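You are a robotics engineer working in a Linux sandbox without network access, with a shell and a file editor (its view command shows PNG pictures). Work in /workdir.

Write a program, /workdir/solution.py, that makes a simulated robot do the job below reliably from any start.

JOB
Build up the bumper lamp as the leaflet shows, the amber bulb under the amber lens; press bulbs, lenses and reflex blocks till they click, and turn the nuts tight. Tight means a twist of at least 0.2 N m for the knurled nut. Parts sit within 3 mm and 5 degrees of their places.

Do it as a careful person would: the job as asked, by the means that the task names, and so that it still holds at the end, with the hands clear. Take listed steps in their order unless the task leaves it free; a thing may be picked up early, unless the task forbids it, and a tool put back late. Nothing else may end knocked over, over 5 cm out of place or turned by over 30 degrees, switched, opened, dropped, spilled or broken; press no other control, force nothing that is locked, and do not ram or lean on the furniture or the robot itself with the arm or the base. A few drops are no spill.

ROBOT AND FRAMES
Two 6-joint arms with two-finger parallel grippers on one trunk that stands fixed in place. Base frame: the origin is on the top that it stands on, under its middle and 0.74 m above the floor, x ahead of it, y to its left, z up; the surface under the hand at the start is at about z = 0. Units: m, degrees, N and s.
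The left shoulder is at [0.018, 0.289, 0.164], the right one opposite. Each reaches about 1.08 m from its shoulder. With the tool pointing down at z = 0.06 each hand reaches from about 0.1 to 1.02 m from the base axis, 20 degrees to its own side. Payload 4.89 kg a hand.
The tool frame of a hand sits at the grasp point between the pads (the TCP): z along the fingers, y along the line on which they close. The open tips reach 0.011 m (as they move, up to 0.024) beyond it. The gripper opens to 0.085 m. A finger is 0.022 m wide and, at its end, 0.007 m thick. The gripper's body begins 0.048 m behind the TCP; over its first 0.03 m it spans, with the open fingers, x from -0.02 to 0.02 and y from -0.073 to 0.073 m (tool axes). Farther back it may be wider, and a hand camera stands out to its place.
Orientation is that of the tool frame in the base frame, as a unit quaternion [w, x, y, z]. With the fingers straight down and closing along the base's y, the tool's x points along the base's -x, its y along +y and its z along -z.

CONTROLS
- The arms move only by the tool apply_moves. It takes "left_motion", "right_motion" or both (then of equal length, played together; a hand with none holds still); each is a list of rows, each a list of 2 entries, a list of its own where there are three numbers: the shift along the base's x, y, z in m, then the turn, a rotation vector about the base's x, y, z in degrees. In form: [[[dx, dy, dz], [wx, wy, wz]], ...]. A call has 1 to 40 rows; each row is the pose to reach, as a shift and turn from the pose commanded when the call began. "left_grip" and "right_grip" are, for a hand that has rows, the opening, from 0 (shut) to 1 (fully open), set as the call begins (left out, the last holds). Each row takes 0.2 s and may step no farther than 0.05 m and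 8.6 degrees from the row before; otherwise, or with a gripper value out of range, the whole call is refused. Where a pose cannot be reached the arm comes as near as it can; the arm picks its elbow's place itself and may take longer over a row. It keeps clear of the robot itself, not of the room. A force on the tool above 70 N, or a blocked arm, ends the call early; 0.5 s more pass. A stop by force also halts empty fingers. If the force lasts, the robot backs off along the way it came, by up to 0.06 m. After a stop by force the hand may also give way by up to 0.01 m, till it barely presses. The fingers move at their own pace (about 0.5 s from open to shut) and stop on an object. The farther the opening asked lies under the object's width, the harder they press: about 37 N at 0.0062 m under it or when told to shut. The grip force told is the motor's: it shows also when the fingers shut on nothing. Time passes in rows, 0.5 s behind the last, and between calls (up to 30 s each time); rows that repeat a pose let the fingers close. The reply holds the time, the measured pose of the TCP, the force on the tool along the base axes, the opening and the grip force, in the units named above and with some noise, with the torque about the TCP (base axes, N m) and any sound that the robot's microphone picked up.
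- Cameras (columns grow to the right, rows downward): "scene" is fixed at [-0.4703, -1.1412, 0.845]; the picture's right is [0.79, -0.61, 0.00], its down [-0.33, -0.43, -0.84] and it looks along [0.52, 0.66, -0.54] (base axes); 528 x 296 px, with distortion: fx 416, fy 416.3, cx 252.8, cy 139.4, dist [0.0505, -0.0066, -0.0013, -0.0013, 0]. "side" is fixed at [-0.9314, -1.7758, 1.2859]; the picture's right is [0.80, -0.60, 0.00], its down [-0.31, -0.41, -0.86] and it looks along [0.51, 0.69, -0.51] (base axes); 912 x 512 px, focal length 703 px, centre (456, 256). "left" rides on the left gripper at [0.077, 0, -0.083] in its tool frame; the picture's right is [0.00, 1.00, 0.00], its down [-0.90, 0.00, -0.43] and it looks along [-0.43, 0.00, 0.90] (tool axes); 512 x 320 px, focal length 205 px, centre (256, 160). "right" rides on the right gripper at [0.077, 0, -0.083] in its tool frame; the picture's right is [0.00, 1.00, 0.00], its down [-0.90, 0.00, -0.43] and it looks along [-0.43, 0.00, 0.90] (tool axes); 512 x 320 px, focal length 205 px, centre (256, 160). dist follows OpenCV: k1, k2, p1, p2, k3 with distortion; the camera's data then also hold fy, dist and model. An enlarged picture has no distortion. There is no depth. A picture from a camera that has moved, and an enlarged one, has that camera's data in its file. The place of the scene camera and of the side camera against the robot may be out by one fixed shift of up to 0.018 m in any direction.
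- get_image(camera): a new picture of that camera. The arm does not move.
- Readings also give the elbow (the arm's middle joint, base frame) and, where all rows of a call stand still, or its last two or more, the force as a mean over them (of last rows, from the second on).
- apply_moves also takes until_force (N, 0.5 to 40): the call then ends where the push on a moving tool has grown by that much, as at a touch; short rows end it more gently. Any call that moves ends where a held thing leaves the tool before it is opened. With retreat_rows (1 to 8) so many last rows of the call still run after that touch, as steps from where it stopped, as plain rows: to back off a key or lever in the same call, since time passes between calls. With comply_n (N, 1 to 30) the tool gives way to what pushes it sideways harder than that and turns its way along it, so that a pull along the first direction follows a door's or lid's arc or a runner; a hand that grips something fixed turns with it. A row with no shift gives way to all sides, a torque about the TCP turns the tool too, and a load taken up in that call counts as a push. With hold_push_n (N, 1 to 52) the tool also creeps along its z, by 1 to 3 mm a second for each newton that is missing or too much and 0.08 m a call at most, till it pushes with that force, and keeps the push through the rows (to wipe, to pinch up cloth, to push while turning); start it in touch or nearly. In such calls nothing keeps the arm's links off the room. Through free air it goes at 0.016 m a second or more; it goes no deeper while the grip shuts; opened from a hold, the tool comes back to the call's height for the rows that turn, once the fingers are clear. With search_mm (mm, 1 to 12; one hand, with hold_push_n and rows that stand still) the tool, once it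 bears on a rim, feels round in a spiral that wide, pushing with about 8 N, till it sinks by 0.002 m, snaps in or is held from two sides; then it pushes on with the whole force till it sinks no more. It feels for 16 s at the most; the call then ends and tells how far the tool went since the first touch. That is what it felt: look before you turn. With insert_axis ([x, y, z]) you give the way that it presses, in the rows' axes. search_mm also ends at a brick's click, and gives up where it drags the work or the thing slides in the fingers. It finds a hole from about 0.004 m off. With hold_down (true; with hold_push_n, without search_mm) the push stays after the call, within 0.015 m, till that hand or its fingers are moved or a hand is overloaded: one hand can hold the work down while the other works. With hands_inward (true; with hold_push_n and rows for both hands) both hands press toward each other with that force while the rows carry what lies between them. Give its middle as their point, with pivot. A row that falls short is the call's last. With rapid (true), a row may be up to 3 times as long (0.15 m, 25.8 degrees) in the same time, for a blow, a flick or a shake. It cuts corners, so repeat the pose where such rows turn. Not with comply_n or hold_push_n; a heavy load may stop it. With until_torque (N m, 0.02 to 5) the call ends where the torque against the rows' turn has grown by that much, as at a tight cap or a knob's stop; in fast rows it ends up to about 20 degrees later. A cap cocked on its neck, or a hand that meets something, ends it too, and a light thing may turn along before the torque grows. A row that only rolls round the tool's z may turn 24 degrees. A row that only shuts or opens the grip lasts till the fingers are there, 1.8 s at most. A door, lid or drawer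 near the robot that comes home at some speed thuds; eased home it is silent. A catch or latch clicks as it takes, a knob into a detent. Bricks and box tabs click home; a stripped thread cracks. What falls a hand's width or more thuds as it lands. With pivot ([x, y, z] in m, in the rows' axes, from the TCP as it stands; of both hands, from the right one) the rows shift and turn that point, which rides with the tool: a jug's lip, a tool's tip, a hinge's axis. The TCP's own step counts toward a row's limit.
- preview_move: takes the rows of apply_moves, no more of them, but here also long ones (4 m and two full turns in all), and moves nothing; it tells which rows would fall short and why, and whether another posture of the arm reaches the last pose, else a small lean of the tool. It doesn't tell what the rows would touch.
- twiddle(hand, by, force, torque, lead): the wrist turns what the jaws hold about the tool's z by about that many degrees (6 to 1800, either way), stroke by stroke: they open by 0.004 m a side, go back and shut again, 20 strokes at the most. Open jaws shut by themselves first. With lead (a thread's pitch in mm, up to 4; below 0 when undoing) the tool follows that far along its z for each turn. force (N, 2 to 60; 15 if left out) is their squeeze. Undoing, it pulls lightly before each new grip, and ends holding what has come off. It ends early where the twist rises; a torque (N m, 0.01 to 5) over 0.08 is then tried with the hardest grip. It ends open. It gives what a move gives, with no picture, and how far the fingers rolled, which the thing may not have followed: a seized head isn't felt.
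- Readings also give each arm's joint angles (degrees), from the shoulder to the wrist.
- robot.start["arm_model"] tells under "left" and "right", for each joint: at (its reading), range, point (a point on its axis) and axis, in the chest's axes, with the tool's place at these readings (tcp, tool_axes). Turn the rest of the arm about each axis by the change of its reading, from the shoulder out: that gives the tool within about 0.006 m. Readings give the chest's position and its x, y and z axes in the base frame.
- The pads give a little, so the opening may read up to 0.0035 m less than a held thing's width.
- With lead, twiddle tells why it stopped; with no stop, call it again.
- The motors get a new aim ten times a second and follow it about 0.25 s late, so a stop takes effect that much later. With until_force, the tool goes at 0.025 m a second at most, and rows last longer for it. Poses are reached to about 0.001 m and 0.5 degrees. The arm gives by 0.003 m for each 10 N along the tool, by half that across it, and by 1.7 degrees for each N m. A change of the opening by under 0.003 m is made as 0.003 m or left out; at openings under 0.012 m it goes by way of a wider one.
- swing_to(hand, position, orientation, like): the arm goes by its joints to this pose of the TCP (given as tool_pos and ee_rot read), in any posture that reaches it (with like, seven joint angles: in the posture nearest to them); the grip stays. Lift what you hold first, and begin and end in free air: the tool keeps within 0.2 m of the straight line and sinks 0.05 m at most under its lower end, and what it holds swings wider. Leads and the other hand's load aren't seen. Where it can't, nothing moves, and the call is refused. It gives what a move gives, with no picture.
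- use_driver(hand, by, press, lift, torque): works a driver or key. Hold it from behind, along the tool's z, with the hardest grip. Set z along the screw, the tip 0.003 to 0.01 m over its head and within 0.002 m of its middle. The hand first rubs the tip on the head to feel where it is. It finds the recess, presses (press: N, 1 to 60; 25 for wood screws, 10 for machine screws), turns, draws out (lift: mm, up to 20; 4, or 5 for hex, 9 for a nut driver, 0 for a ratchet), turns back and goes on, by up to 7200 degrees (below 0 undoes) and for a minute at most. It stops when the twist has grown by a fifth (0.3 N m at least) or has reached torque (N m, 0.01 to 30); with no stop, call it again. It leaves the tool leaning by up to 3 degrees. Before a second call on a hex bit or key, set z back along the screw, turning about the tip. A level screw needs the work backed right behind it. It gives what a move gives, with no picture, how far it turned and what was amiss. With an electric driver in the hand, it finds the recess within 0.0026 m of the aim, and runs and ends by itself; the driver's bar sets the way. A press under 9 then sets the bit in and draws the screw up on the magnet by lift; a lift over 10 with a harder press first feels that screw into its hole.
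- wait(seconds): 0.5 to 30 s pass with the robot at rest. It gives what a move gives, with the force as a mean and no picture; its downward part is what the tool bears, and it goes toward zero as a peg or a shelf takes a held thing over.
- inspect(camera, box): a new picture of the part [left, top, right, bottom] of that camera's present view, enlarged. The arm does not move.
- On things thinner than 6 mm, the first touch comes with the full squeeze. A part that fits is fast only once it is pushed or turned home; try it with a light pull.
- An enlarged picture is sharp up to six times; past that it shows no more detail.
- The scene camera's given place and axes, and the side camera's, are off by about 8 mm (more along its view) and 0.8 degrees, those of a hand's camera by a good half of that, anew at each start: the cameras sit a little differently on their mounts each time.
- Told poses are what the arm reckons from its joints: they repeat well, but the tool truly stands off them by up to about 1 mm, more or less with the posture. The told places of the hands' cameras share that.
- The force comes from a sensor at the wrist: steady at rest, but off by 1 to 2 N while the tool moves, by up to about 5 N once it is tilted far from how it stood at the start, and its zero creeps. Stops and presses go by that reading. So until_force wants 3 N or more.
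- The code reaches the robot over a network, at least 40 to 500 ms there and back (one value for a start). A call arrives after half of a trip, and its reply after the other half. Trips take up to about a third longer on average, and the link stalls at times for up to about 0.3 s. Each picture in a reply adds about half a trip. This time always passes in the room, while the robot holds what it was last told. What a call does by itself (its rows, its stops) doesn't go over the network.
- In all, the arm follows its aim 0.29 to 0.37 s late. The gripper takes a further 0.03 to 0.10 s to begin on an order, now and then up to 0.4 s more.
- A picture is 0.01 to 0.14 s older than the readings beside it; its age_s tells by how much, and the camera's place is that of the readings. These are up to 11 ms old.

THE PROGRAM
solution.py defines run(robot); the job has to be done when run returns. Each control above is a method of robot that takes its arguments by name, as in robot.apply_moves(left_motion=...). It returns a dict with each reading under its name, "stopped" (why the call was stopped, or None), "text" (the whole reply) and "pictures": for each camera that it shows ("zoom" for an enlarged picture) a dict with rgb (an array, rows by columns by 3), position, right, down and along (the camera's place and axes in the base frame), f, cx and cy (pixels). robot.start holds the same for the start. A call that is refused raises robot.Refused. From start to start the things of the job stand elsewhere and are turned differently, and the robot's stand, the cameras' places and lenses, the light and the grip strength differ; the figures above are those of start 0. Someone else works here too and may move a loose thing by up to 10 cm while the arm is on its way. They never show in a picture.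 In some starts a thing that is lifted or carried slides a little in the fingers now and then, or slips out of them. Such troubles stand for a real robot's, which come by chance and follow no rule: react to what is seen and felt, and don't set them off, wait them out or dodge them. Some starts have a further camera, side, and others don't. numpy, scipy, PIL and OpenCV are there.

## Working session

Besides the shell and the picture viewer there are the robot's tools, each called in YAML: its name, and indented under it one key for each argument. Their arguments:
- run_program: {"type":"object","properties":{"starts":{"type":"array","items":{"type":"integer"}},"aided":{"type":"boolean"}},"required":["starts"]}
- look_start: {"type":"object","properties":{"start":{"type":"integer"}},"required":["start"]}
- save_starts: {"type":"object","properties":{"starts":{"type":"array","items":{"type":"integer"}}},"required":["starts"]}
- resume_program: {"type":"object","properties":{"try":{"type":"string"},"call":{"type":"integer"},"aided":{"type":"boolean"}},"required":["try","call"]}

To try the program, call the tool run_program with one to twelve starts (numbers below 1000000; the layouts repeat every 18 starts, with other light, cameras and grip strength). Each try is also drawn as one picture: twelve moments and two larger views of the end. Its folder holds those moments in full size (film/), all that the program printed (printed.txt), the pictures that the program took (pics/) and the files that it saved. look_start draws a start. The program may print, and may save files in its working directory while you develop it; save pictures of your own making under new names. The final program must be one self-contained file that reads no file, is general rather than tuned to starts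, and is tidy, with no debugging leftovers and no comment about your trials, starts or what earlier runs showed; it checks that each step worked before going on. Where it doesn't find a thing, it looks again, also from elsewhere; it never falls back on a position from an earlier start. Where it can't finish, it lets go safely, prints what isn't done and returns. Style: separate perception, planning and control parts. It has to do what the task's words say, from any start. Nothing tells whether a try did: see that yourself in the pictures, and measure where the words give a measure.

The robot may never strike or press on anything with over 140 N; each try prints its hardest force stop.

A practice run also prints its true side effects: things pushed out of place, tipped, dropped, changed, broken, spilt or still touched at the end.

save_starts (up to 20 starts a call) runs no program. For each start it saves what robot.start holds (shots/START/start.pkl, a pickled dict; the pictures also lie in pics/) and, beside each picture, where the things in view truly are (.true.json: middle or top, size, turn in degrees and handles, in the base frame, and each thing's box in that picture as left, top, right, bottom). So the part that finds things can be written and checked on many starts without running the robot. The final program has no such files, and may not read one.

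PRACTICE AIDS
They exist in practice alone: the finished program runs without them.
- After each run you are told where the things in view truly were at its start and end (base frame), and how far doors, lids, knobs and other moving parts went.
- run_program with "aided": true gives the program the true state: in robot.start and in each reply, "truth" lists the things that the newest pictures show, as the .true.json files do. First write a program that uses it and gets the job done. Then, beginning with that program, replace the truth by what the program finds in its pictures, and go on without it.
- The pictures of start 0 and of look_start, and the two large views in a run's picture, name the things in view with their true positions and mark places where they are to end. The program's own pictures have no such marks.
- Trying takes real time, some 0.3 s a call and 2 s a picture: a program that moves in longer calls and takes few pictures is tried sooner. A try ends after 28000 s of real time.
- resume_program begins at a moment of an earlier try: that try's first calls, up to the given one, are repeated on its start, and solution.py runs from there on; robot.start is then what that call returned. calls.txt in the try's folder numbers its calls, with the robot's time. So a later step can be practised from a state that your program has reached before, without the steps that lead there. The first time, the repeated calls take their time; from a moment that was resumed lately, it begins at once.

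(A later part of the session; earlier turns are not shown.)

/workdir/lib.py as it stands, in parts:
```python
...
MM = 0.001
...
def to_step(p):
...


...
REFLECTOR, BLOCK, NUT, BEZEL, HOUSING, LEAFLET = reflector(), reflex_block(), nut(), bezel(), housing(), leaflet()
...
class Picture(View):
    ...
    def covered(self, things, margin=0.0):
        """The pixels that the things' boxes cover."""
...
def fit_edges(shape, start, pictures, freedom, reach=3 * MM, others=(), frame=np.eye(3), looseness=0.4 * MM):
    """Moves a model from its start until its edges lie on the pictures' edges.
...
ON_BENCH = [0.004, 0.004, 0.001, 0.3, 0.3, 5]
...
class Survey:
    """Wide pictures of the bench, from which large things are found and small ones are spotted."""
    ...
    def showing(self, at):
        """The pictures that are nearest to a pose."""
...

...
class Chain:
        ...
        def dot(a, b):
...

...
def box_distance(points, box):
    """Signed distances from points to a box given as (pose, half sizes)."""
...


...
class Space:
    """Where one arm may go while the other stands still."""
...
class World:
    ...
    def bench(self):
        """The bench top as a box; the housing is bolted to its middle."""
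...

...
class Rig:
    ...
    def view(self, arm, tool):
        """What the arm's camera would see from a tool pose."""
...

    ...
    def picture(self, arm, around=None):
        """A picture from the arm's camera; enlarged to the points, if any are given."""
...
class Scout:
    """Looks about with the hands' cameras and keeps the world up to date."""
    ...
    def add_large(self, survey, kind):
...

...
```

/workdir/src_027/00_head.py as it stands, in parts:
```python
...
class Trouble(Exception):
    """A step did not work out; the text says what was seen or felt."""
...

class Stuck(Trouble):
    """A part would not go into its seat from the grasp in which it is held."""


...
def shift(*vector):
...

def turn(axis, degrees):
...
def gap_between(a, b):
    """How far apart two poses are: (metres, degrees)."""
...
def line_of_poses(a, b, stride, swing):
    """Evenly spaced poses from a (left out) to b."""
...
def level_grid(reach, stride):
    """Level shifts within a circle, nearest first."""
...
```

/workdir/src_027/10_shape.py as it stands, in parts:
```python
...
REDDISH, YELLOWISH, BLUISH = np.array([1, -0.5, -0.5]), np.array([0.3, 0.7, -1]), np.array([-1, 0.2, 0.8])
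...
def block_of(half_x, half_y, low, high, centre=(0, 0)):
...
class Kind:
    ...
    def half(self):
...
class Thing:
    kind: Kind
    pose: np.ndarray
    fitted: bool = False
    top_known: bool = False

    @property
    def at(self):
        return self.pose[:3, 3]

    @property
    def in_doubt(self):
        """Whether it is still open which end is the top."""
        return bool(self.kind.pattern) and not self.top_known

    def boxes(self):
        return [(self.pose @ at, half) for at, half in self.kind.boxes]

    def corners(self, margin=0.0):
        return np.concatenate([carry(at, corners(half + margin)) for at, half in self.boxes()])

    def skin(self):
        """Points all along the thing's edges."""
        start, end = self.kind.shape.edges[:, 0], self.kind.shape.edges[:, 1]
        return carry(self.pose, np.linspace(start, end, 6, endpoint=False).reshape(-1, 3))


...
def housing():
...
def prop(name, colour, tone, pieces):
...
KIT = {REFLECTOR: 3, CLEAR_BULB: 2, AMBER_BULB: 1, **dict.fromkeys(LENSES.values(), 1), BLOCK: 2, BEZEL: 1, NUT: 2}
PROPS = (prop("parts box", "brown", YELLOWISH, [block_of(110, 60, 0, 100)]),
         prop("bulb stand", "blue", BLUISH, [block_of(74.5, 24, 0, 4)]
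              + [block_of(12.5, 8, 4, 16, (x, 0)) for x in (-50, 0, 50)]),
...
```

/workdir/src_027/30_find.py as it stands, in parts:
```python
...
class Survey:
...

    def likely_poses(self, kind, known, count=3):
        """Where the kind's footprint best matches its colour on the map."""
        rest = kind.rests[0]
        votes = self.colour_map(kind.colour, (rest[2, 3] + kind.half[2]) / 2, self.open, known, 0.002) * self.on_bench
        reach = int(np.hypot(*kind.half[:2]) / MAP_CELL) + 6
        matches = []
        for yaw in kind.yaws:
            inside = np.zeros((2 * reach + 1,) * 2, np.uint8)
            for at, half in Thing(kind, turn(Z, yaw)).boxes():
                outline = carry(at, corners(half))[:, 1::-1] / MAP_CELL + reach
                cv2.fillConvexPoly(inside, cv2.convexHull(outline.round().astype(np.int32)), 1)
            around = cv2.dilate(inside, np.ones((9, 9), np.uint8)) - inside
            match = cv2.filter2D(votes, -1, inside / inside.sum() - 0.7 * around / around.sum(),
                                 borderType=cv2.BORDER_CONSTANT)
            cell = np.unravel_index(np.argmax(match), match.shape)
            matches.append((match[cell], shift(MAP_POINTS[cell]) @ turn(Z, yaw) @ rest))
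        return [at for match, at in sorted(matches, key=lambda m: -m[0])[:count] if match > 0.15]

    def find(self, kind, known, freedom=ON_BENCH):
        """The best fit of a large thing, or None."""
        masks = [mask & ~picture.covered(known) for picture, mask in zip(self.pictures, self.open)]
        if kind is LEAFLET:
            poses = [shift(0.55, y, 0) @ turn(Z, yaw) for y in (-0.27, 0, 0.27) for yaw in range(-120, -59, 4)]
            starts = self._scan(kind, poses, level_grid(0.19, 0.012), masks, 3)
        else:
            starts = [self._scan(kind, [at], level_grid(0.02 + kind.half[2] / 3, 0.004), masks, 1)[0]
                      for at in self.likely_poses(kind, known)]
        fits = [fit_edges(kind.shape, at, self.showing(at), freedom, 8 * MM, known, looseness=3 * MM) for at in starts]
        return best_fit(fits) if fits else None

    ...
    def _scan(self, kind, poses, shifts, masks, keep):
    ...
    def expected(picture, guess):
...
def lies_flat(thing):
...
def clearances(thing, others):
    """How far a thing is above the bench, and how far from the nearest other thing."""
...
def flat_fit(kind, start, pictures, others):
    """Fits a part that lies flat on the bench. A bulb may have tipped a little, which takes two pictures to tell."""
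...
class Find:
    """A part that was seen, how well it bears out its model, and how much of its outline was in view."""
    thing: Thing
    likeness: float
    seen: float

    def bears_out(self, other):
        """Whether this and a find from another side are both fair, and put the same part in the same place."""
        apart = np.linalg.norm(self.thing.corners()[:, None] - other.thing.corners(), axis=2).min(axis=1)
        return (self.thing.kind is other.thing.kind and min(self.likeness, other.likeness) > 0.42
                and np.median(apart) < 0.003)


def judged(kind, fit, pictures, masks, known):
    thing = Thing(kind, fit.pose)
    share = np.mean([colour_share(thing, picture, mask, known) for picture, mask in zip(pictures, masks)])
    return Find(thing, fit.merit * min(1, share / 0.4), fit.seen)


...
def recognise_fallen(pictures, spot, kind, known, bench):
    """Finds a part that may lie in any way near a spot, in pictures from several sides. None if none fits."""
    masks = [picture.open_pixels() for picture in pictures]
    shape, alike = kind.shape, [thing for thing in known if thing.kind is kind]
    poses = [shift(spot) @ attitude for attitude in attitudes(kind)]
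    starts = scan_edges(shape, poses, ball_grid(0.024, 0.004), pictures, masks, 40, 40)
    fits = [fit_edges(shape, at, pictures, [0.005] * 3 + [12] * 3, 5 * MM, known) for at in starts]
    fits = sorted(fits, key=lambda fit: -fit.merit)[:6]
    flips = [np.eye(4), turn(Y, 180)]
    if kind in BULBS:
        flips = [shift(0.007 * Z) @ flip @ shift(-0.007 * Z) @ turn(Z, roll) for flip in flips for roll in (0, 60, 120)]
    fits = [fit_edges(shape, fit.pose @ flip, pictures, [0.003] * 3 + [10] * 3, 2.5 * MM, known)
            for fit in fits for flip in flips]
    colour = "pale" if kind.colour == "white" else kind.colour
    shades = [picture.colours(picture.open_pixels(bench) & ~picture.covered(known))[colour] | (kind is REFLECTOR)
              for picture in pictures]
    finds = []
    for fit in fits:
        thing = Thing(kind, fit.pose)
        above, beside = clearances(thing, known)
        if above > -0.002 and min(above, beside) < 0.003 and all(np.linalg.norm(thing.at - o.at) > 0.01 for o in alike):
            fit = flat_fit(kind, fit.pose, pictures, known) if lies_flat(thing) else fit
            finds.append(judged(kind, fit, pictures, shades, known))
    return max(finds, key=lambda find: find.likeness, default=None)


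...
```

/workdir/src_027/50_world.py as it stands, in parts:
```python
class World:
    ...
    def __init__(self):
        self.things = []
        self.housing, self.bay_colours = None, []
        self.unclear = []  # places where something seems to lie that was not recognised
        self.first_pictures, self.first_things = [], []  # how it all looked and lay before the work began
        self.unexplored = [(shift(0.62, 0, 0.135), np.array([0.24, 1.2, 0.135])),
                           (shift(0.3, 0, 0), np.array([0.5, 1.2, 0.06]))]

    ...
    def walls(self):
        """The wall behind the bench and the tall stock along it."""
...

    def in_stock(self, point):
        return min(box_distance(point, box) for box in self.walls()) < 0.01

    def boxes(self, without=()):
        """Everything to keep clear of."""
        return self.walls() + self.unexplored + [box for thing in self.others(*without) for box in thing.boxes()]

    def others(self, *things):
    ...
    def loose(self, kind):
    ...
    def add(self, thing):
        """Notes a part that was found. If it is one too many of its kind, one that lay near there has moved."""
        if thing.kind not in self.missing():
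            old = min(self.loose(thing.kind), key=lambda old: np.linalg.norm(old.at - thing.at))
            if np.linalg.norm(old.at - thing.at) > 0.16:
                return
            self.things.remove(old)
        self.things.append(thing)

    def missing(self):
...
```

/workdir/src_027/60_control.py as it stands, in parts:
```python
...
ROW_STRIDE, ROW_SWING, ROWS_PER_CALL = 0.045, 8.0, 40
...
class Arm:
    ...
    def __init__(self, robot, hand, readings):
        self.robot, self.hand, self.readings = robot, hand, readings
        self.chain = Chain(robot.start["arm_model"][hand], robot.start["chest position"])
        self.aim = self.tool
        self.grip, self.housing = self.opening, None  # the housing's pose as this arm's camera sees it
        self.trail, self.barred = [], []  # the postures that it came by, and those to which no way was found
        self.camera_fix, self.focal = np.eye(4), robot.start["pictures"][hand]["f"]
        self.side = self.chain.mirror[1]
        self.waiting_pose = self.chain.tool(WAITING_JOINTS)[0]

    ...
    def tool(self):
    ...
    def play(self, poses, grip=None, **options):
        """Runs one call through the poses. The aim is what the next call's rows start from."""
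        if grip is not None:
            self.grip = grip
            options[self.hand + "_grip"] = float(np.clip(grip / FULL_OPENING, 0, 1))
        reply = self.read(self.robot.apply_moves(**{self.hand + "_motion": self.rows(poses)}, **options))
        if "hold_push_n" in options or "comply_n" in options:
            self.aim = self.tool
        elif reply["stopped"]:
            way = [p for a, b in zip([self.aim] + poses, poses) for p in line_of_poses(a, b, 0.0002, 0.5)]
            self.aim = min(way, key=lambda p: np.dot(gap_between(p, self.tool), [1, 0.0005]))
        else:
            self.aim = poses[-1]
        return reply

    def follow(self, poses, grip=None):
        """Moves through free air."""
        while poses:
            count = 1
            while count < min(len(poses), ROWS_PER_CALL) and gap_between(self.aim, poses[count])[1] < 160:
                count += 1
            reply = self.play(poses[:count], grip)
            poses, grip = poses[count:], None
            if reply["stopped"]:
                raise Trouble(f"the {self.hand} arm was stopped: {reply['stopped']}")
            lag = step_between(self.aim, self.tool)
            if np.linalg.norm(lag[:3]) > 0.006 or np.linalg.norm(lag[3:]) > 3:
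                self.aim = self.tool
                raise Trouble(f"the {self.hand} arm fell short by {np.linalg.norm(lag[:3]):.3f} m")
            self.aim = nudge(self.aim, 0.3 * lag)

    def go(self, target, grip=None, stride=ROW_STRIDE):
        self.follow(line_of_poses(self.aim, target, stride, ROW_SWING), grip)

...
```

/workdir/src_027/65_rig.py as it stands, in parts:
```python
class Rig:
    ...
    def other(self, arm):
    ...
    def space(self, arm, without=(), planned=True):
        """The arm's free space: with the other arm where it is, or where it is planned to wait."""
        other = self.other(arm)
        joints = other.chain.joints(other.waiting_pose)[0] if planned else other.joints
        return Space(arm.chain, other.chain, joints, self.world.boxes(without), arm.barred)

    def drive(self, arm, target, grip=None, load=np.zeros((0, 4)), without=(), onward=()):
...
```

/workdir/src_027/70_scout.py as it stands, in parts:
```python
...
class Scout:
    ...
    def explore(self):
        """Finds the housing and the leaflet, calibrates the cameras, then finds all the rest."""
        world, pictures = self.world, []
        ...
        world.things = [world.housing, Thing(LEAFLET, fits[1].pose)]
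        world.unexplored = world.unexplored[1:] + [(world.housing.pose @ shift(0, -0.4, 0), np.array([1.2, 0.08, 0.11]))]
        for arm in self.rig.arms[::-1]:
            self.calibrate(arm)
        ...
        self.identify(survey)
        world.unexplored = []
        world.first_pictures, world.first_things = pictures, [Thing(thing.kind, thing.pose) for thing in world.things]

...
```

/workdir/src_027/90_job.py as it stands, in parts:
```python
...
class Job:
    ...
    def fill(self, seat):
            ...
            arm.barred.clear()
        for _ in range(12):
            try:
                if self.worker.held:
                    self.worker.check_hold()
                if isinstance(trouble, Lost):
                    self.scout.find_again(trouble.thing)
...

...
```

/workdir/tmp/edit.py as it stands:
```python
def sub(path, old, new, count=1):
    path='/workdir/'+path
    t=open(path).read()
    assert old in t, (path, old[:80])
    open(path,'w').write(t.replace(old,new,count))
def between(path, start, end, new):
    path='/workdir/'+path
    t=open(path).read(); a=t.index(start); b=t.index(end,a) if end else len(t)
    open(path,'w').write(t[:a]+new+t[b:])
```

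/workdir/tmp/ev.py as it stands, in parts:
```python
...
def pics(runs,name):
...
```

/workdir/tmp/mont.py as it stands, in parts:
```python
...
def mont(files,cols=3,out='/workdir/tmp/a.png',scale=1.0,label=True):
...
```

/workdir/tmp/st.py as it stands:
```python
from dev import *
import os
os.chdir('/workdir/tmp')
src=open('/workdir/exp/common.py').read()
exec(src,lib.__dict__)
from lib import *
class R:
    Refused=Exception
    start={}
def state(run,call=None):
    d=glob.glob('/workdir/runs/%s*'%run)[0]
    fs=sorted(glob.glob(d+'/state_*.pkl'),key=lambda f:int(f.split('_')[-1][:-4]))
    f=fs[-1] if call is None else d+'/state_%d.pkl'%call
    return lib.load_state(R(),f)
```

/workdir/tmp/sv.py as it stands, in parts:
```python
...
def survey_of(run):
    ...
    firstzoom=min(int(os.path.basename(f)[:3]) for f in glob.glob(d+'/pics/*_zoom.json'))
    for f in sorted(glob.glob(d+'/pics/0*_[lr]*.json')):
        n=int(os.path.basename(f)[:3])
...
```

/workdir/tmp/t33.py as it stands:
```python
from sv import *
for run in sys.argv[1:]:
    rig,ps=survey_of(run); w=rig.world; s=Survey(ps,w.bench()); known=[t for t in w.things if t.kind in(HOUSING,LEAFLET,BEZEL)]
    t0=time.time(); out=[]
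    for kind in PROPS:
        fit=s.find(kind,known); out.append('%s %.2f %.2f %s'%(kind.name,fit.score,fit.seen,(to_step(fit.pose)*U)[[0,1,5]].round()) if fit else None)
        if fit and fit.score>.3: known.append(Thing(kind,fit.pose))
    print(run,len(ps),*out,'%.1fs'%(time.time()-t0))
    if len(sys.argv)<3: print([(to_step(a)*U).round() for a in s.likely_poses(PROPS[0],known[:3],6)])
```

View /workdir/tmp/a.png

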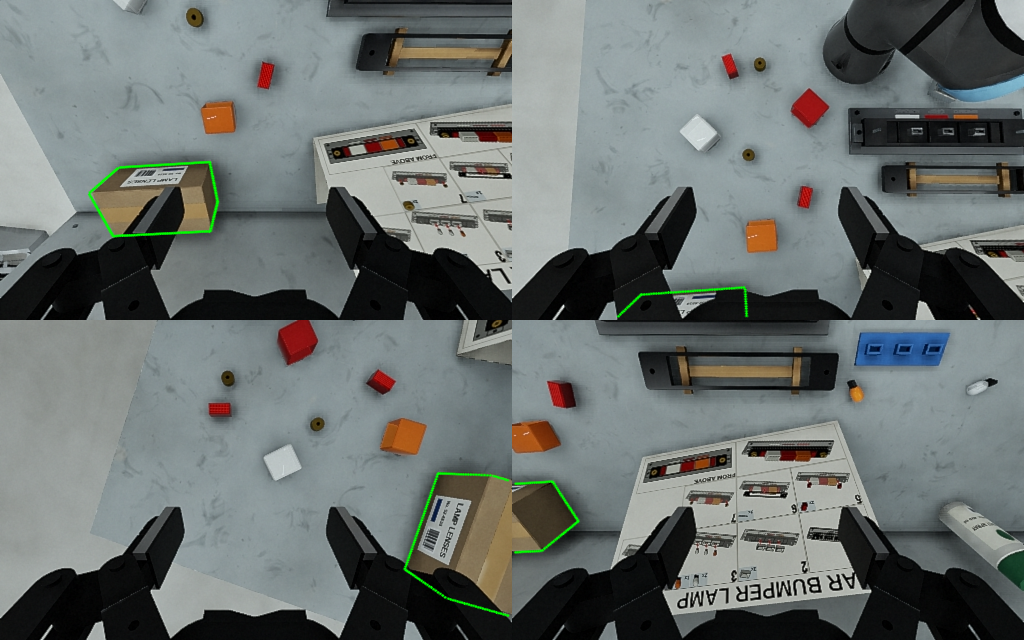

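```bash
cd /workdir/tmp; cat > e1.py <<'E'
from edit import *
sub('src/30_find.py','''            starts = [self._scan(kind, [at], level_grid(0.02 + kind.half[2] / 3, 0.004), masks, 1)[0]
                      for at in self.likely_poses(kind, known)]
''','''            shifts = level_grid(0.02 + kind.half[2] / 3, 0.004)
            starts = [self._scan(kind, [at @ turn(Z, yaw) for yaw in range(-15, 16, 5)], shifts, masks, 1)[0]
                      for at in self.likely_poses(kind, known)]
''')
sub('src/30_find.py','''        above, beside = clearances(thing, known)
        if above > -0.002 and min(above, beside) < 0.003 and all(np.linalg.norm(thing.at - o.at) > 0.01 for o in alike):
            fit = flat_fit(kind, fit.pose, pictures, known) if lies_flat(thing) else fit
''','''        above, beside = clearances(thing, known)
        if above > -0.002 and min(above, beside) < 0.003 and all(np.linalg.norm(thing.at - o.at) > 0.01 for o in alike):
            fit = flat_fit(kind, fit.pose, pictures, known) if lies_flat(thing) or beside > 0.012 else fit
''')
sub('src/10_shape.py','''    top_known: bool = False
''','''    top_known: bool = False
    likeness: float = 1.0  # how well the pictures in which it was found bear out its model
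''')
# Find: likeness lives in the thing
sub('src/30_find.py','''    """A part that was seen, how well it bears out its model, and how much of its outline was in view."""
    thing: Thing
    likeness: float
    seen: float
''','''    """A part that was seen, and how much of its outline was in view."""
    thing: Thing
    seen: float

    @property
    def likeness(self):
        return self.thing.likeness
''')
sub('src/30_find.py','''    return Find(thing, fit.merit * min(1, share / 0.4), fit.seen)
''','''    thing.likeness = fit.merit * min(1, share / 0.4)
    return Find(thing, fit.seen)
''')
sub('src/50_world.py','''        """Notes a part that was found. If it is one too many of its kind, one that lay near there has moved."""
        if thing.kind not in self.missing():
            old = min(self.loose(thing.kind), key=lambda old: np.linalg.norm(old.at - thing.at))
            if np.linalg.norm(old.at - thing.at) > 0.16:
                return
            self.things.remove(old)
        self.things.append(thing)
''','''        """Notes a part that was found. If it is one too many of its kind, the least sure of them is given up;
        but where all are fairly sure, one that lay near there has moved."""
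        alike = self.loose(thing.kind)
        too_many = thing.kind not in self.missing()
        self.things.append(thing)
        if too_many:
            weakest = min(alike + [thing], key=lambda one: one.likeness)
            nearest = min(alike, key=lambda old: np.linalg.norm(old.at - thing.at))
            moved = weakest.likeness > 0.6 and np.linalg.norm(nearest.at - thing.at) < 0.16
            self.things.remove(nearest if moved else weakest)
''')
sub('src/50_world.py','''        self.first_pictures,''','''        self.bumps = []  # boxes round the places where a hand met something unforeseen
        self.first_pictures,''')
sub('src/50_world.py','''        return self.walls() + self.unexplored + [box for thing in self.others(*without) for box in thing.boxes()]
''','''        things = [box for thing in self.others(*without) for box in thing.boxes()]
        return self.walls() + self.unexplored + self.bumps + things
''')
sub('src/50_world.py','''    def in_stock(self, point):
        return min(box_distance(point, box) for box in self.walls()) < 0.01
''','''    def low_stock(self):
        """The strip along the wall in which the parts box stands."""
        return self.housing.pose @ shift(0, -0.4, 0), np.array([1.2, 0.085, 0.11])

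    def in_stock(self, point):
        strips = self.walls() + [self.low_stock()] * (not self.loose(PARTS_BOX))
        return min(box_distance(point, box) for box in strips) < 0.01
''')
sub('src/10_shape.py','''PROPS = (prop("parts box", "brown", YELLOWISH, [block_of(110, 60, 0, 100)]),
''','''PARTS_BOX = prop("parts box", "brown", YELLOWISH, [block_of(110, 60, 0, 100)])
PROPS = (PARTS_BOX,
''')
sub('src/70_scout.py','''        world.unexplored = world.unexplored[1:] + [(world.housing.pose @ shift(0, -0.4, 0), np.array([1.2, 0.08, 0.11]))]
''','''        world.unexplored = world.unexplored[1:] + [world.low_stock()]
''')
sub('src/70_scout.py','''        world.unexplored = []
''','''        world.unexplored = [] if world.loose(PARTS_BOX) else [world.low_stock()]
''')
sub('src/00_head.py','''class Stuck(Trouble):''','''class Bump(Trouble):
    """An arm met something where free air was expected."""

    def __init__(self, at, text):
        super().__init__(text)
        self.at = at


class Stuck(Trouble):''')
sub('src/60_control.py','''        if "hold_push_n" in options or "comply_n" in options:
            self.aim = self.tool
''','''        if "hold_push_n" in options or "the measured one" in str(reply["stopped"]):
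            self.aim = self.tool
''')
sub('src/60_control.py','''        """Moves through free air."""
''','''        """Moves through free air. If it meets something there, it goes a little way back."""
''')
sub('src/60_control.py','''            reply = self.play(poses[:count], grip)
            poses, grip = poses[count:], None
            if reply["stopped"]:
                raise Trouble(f"the {self.hand} arm was stopped: {reply['stopped']}")
''','''            way = [self.aim] + poses[:count]
            stopped = self.play(way[1:], grip)["stopped"]
            poses, grip = poses[count:], None
            if stopped and "held thing" in stopped:
                raise Trouble(f"the {self.hand} hand lost what it held")
            if stopped:
                at = self.tool[:3, 3]
                self.retrace(way)
                raise Bump(at, f"the {self.hand} arm was {stopped}")
''')
sub('src/60_control.py','''    def go(self, target''','''    def retrace(self, way):
        """Goes back by a few of the poses along which the tool has come."""
        here = np.argmin([np.dot(gap_between(p, self.tool), [1, 0.005]) for p in way])
        back = [self.aim] + way[max(0, here - 4):max(1, here)][::-1]
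        self.play([p for a, b in zip(back, back[1:]) for p in line_of_poses(a, b, ROW_STRIDE, ROW_SWING)])

    def go(self, target''')
E
python3 e1.py; grep -n "except Trouble" ../src/*.py
```

```text
../src/70_scout.py:34:            except Trouble:
../src/70_scout.py:101:                except Trouble:
../src/90_job.py:43:            except Trouble as latest:
../src/90_job.py:57:            except Trouble as trouble:
```

```bash
cd /workdir/tmp; cat > e2.py <<'E'
from edit import *
between('src/00_head.py','class Bump(Trouble):','class Stuck(Trouble):','')
sub('src/50_world.py','''        self.bumps = []  # boxes round the places where a hand met something unforeseen
''','')
sub('src/50_world.py','''        things = [box for thing in self.others(*without) for box in thing.boxes()]
        return self.walls() + self.unexplored + self.bumps + things
''','''        return self.walls() + self.unexplored + [box for thing in self.others(*without) for box in thing.boxes()]
''')
sub('src/60_control.py','''                at = self.tool[:3, 3]
                self.retrace(way)
                raise Bump(at, f"the {self.hand} arm was {stopped}")
''','''                self.bumps.append(self.tool[:3, 3])
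                self.retrace(way)
                raise Trouble(f"the {self.hand} arm was {stopped}")
''')
sub('src/60_control.py','''        self.camera_fix, self.focal''','''        self.bumps = []  # where the tool stood when the arm met something unforeseen
        self.camera_fix, self.focal''')
sub('src/65_rig.py','''        return Space(arm.chain, other.chain, joints, self.world.boxes(without), arm.barred)
''','''        bumps = [(shift(*at[:2], 0), np.array([0.03, 0.03, at[2] + 0.02])) for at in arm.bumps]
        return Space(arm.chain, other.chain, joints, self.world.boxes(without) + bumps, arm.barred)
''')
sub('src/90_job.py','''        for _ in range(12):
            try:
''','''        for _ in range(12):
            if sum(len(arm.bumps) for arm in self.rig.arms) > 2:
                raise Trouble("the arms keep meeting things that were not seen")
            try:
''')
sub('src/90_job.py','''            except Trouble as trouble:
                print(f"While clearing''','''            except (Trouble, self.rig.robot.Refused) as trouble:
                print(f"While clearing''')
E
python3 e2.py; cd ..; python3 build.py lib; cd tmp; python3 t33.py 027_start51 027_start33 027_start104 026_start35 025_start29 023_start20 025_start27 026_start47
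```

```text
027_start51 10 parts box 0.48 0.59 [ 647. -769.   95.] bulb stand 0.62 1.00 [314.  70.  90.] bezel rest 0.72 0.89 [ 349. -208.   90.] 5.5s
027_start33 10 parts box 0.57 0.58 [ 646. -772.   94.] bulb stand 0.62 1.00 [316.  71.  90.] bezel rest 0.68 0.88 [ 349. -209.   90.] 5.5s
027_start104 10 parts box 0.62 0.68 [ 648. -571.   94.] bulb stand 0.61 0.93 [289. 270.  92.] bezel rest 0.81 0.93 [370. -50.  90.] 5.3s
026_start35 10 parts box 0.46 0.62 [ 648. -621.   94.] bulb stand 0.61 1.00 [315. 220.  90.] bezel rest 0.63 0.91 [ 400. -113.   95.] 5.5s
025_start29 10 parts box 0.51 0.66 [ 597. -620.   94.] bulb stand 0.66 0.78 [266. 220.  90.] bezel rest 0.72 0.91 [ 336. -112.   92.] 5.4s
023_start20 10 parts box 0.47 0.67 [ 648. -270.   94.] bulb stand 0.64 1.00 [314. 572.  90.] bezel rest 0.69 0.90 [400. 208.  76.] 5.6s
025_start27 10 parts box 0.58 0.57 [ 647. -771.   94.] bulb stand 0.61 1.00 [314.  71.  90.] bezel rest 0.68 0.91 [ 355. -245.   91.] 5.4s
026_start47 10 parts box 0.57 0.66 [ 597. -622.   94.] bulb stand 0.65 0.78 [266. 220.  90.] bezel rest 0.69 0.92 [ 337. -113.   91.] 5.6s
```

```bash
cd /workdir/tmp; python3 -c "
from PIL import Image; print(Image.open('/workdir/runs/027_start51/pics/025_right.png').mode)"; cat > t34.py <<'E'
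from sv import *
rig,ps=survey_of('027_start51'); w=rig.world; s=Survey(ps,w.bench()); known=[t for t in w.things if t.kind in(HOUSING,LEAFLET,BEZEL)]
kind=PROPS[0]
masks = [mask & ~picture.covered(known) for picture, mask in zip(s.pictures, s.open)]
for at in s.likely_poses(kind,known,10):
    st=s._scan(kind,[at@turn(Z,y) for y in range(-15,16,5)],level_grid(0.02+kind.half[2]/3,0.004),masks,1)[0]
    f=fit_edges(kind.shape,st,s.showing(st),ON_BENCH,8*MM,known,looseness=3*MM)
    print((to_step(at)*U).round(),(to_step(st)*U).round(),(to_step(f.pose)*U).round(),'%.2f %.2f'%(f.score,f.seen))
E
python3 t34.py
```

```text
RGB
[ 648. -756.    0.    0.    0.   90.] [ 644. -768.    0.    0.    0.   95.] [ 647. -769.   -1.    0.   -0.   95.] 0.48 0.59
[ 652. -756.    0.    0.    0.   95.] [ 644. -768.    0.    0.    0.   95.] [ 647. -769.   -1.    0.   -0.   95.] 0.48 0.59
[ 652. -760.    0.    0.    0.   85.] [ 644. -768.    0.    0.    0.   95.] [ 647. -769.   -1.    0.   -0.   95.] 0.48 0.59
[ 660. -752.    0.    0.    0.  100.] [ 644. -768.    0.    0.    0.   95.] [ 647. -769.   -1.    0.   -0.   95.] 0.48 0.59
[ 660. -752.    0.    0.    0.  105.] [ 644. -768.    0.    0.    0.   95.] [ 647. -769.   -1.    0.   -0.   95.] 0.48 0.59
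[ 660. -748.    0.    0.    0.  110.] [ 644. -768.    0.    0.    0.   95.] [ 647. -769.   -1.    0.   -0.   95.] 0.48 0.59
[ 652. -760.    0.    0.    0.   80.] [ 644. -768.    0.    0.    0.   95.] [ 647. -769.   -1.    0.   -0.   95.] 0.48 0.59
[ 660. -744.    0.    0.    0.  115.] [ 640. -768.    0.    0.    0.  100.] [ 646. -769.   -1.    0.   -0.   95.] 0.47 0.59
[ 660. -736.    0.    0.    0.  120.] [ 632. -768.    0.    0.    0.  105.] [ 637. -768.    0.    0.   -0.  100.] 0.21 0.59
[ 648. -760.    0.    0.    0.   75.] [ 644. -768.    0.    0.    0.   90.] [ 647. -769.   -1.    0.   -0.   95.] 0.48 0.59
```

```bash
cd /workdir/tmp; cat > t35.py <<'E'
from sv import *
from ev import pics
for r,p in pics(['027_start51'],'calibration'):
    best=min((np.abs(cv2.imread(f)[:,:,::-1].astype(int)-p.rgb).mean(),f) for f in glob.glob('/workdir/runs/027_start51/pics/03*zoom.png') if cv2.imread(f).shape==p.rgb.shape)
    print(best); break
rig,ps=survey_of('027_start51'); w=rig.world; s=Survey(ps,w.bench())
mont([np.dstack([c['brown']*255]*3).astype(np.uint8)//2+p.rgb[:,:,::-1]//2 for c,p in list(zip(s.colours,ps))[6:]],2)
p=ps[7]; print([ (h,cv2.cvtColor((p.smooth[y,x]/np.median(p.smooth[s.bench[7]],axis=0))[None,None].astype(np.float32),cv2.COLOR_RGB2HSV)[0,0]) for h,(x,y) in dict(top=(125,200),tape=(120,215),front=(195,175)).items()])
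E
python3 t35.py
```

```text
(np.float64(0.0), '/workdir/runs/027_start51/pics/033_zoom.png')
[('top', array([31.16,  0.39,  1.03], dtype=float32)), ('tape', array([33.35,  0.51,  1.12], dtype=float32)), ('front', array([30.32,  0.42,  0.67], dtype=float32))]
```

View /workdir/tmp/a.png

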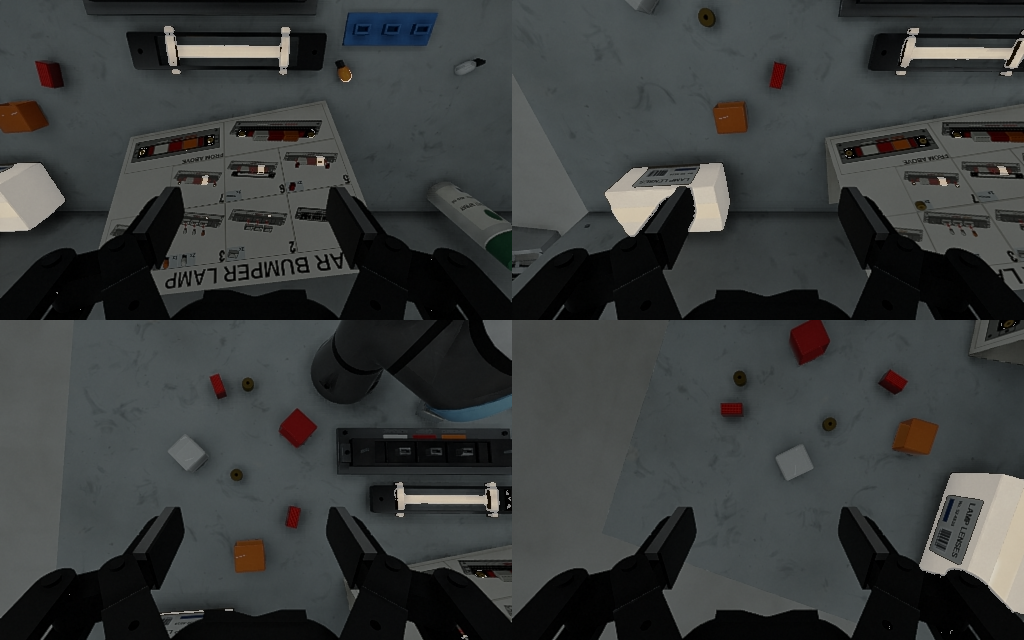

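```bash
cd /workdir/tmp; cat > t36.py <<'E'
from sv import *
rig,ps=survey_of('027_start51'); w=rig.world; s=Survey(ps,w.bench())
print([t.kind.name for t in w.things[:6]],[p.hand for p in ps],[p.opening for p in ps],[p.f for p in ps])
w.things=[w.housing]; sc=Scout(rig)
lib.note=lambda *a: print(*a)
for kind in (LEAFLET,BEZEL)+PROPS: sc.add_large(s,kind)
E
python3 t36.py; grep -c get_image ../runs/027_start51/replies.txt; grep get_image ../runs/027_start51/replies.txt | tr '\n' ' '; ls ../runs/027_start51/pics/*.png | sed 's/.*\///' | head -24 | tr '\n' ' '
```

```text
['housing', 'leaflet', 'bezel', 'bulb stand', 'bezel rest', 'reflector'] ['left', 'left', 'left', 'left', 'left', 'right', 'right', 'right', 'right', 'right'] [0.0853, 0.0853, 0.0853, 0.0853, 0.0853, 0.0853, 0.0853, 0.0853, 0.0853, 0.0853] [205.4, 205.4, 205.4, 205.4, 205.4, 205.4, 205.4, 205.4, 205.4, 205.4]
leaflet (0.62, array([  0.57,  -0.21,  -0.  ,   0.31,  -0.22, -79.04]))
bezel (0.87, array([ 0.35, -0.21,  0.02,  0.42,  0.59, 89.82]))
parts box (0.48, array([ 0.65, -0.77, -0.  ,  0.09, -0.06, 94.57]))
bulb stand (0.62, array([ 0.31,  0.07,  0.  ,  0.05, -0.02, 90.04]))
bezel rest (0.72, array([ 0.35, -0.21, -0.  , -0.02,  0.03, 89.8 ]))
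10
#5 get_image {'camera': 'left'} #7 get_image {'camera': 'left'} #9 get_image {'camera': 'left'} #11 get_image {'camera': 'left'} #13 get_image {'camera': 'left'} #16 get_image {'camera': 'right'} #18 get_image {'camera': 'right'} #20 get_image {'camera': 'right'} #22 get_image {'camera': 'right'} #24 get_image {'camera': 'right'} 000_left.png 000_right.png 000_scene.png 000_side.png 006_left.png 008_left.png 011_left.png 013_left.png 016_left.png 020_right.png 022_right.png 025_right.png 027_right.png 030_right.png 033_zoom.png 035_zoom.png 038_zoom.png 040_zoom.png 043_zoom.png 045_zoom.png 051_zoom.png 053_zoom.png 056_zoom.png 058_zoom.png 
```

```bash
cd /workdir/tmp; python3 - <<'E'
from edit import *
sub('tmp/sv.py',"    for f in sorted(glob.glob(d+'/pics/0*_[lr]*.json')):","    calls=[int(l.split()[0][1:]) for l in open(d+'/replies.txt') if 'get_image' in l]\n    for f in sorted(glob.glob(d+'/pics/0*_[lr]*.json')):")
sub('tmp/sv.py',"R[n])","R[calls[len(ps)]])")
E
python3 t34.py;  python3 t33.py 027_start51 027_start33 027_start104 026_start35 025_start29 023_start20
```

```text
[ 656. -712.    0.    0.    0.  135.] [ 680. -756.    0.    0.    0.  120.] [ 679. -756.   -0.    0.    0.  119.] 0.13 0.38
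[ 656. -744.    0.    0.    0.  105.] [ 648. -768.    0.    0.    0.   95.] [ 647. -769.   -1.    0.   -0.   95.] 0.63 0.36
[ 652. -712.    0.    0.    0.  140.] [ 684. -740.    0.    0.    0.  125.] [ 683. -740.   -0.   -0.   -0.  126.] 0.11 0.39
[ 652. -740.    0.    0.    0.  110.] [ 648. -768.    0.    0.    0.   95.] [ 647. -769.   -1.    0.   -0.   95.] 0.63 0.36
[ 648. -756.    0.    0.    0.   90.] [ 648. -768.    0.    0.    0.   95.] [ 647. -769.   -1.    0.   -0.   95.] 0.63 0.36
[ 660. -712.    0.    0.    0.  130.] [ 672. -756.    0.    0.    0.  115.] [ 671. -756.    0.    0.   -0.  115.] 0.14 0.38
[ 660. -752.    0.    0.    0.  100.] [ 648. -768.    0.    0.    0.   95.] [ 647. -769.   -1.    0.   -0.   95.] 0.63 0.36
[ 652. -756.    0.    0.    0.   95.] [ 648. -768.    0.    0.    0.   95.] [ 647. -769.   -1.    0.   -0.   95.] 0.63 0.36
[ 648. -760.    0.    0.    0.   85.] [ 648. -768.    0.    0.    0.   95.] [ 647. -769.   -1.    0.   -0.   95.] 0.63 0.36
[ 648. -716.    0.    0.    0.  145.] [ 672. -764.    0.    0.    0.  130.] [ 672. -764.   -0.   -0.   -0.  131.] 0.09 0.37
027_start51 10 parts box 0.63 0.36 [ 647. -769.   95.] bulb stand 0.62 1.00 [314.  70.  90.] bezel rest 0.73 0.87 [ 349. -208.   90.] 5.4s
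027_start33 10 parts box 0.66 0.38 [ 646. -772.   94.] bulb stand 0.62 1.00 [316.  71.  90.] bezel rest 0.69 0.87 [ 349. -209.   90.] 5.3s
027_start104 10 parts box 0.65 0.55 [ 648. -571.   94.] bulb stand 0.61 0.93 [289. 270.  92.] bezel rest 0.83 0.86 [370. -50.  90.] 5.3s
026_start35 10 parts box 0.47 0.47 [ 648. -621.   94.] bulb stand 0.61 1.00 [315. 220.  90.] bezel rest 0.66 0.85 [ 400. -113.   95.] 4.5s
025_start29 10 parts box 0.52 0.59 [ 597. -621.   94.] bulb stand 0.67 0.81 [266. 220.  90.] bezel rest 0.72 0.91 [ 336. -112.   92.] 5.0s
023_start20 10 parts box 0.53 0.59 [ 649. -271.   94.] bulb stand 0.64 1.00 [314. 572.  90.] bezel rest 0.73 0.81 [400. 208.  76.] 4.9s
```

```bash
cd /workdir; sed -i 's/def likely_poses(self, kind, known, count=3):/def likely_poses(self, kind, known, count=6):/' src/30_find.py; python3 build.py exp/common.py; rm -rf src_028; cp -r src src_028
```

```text
(no output)
```

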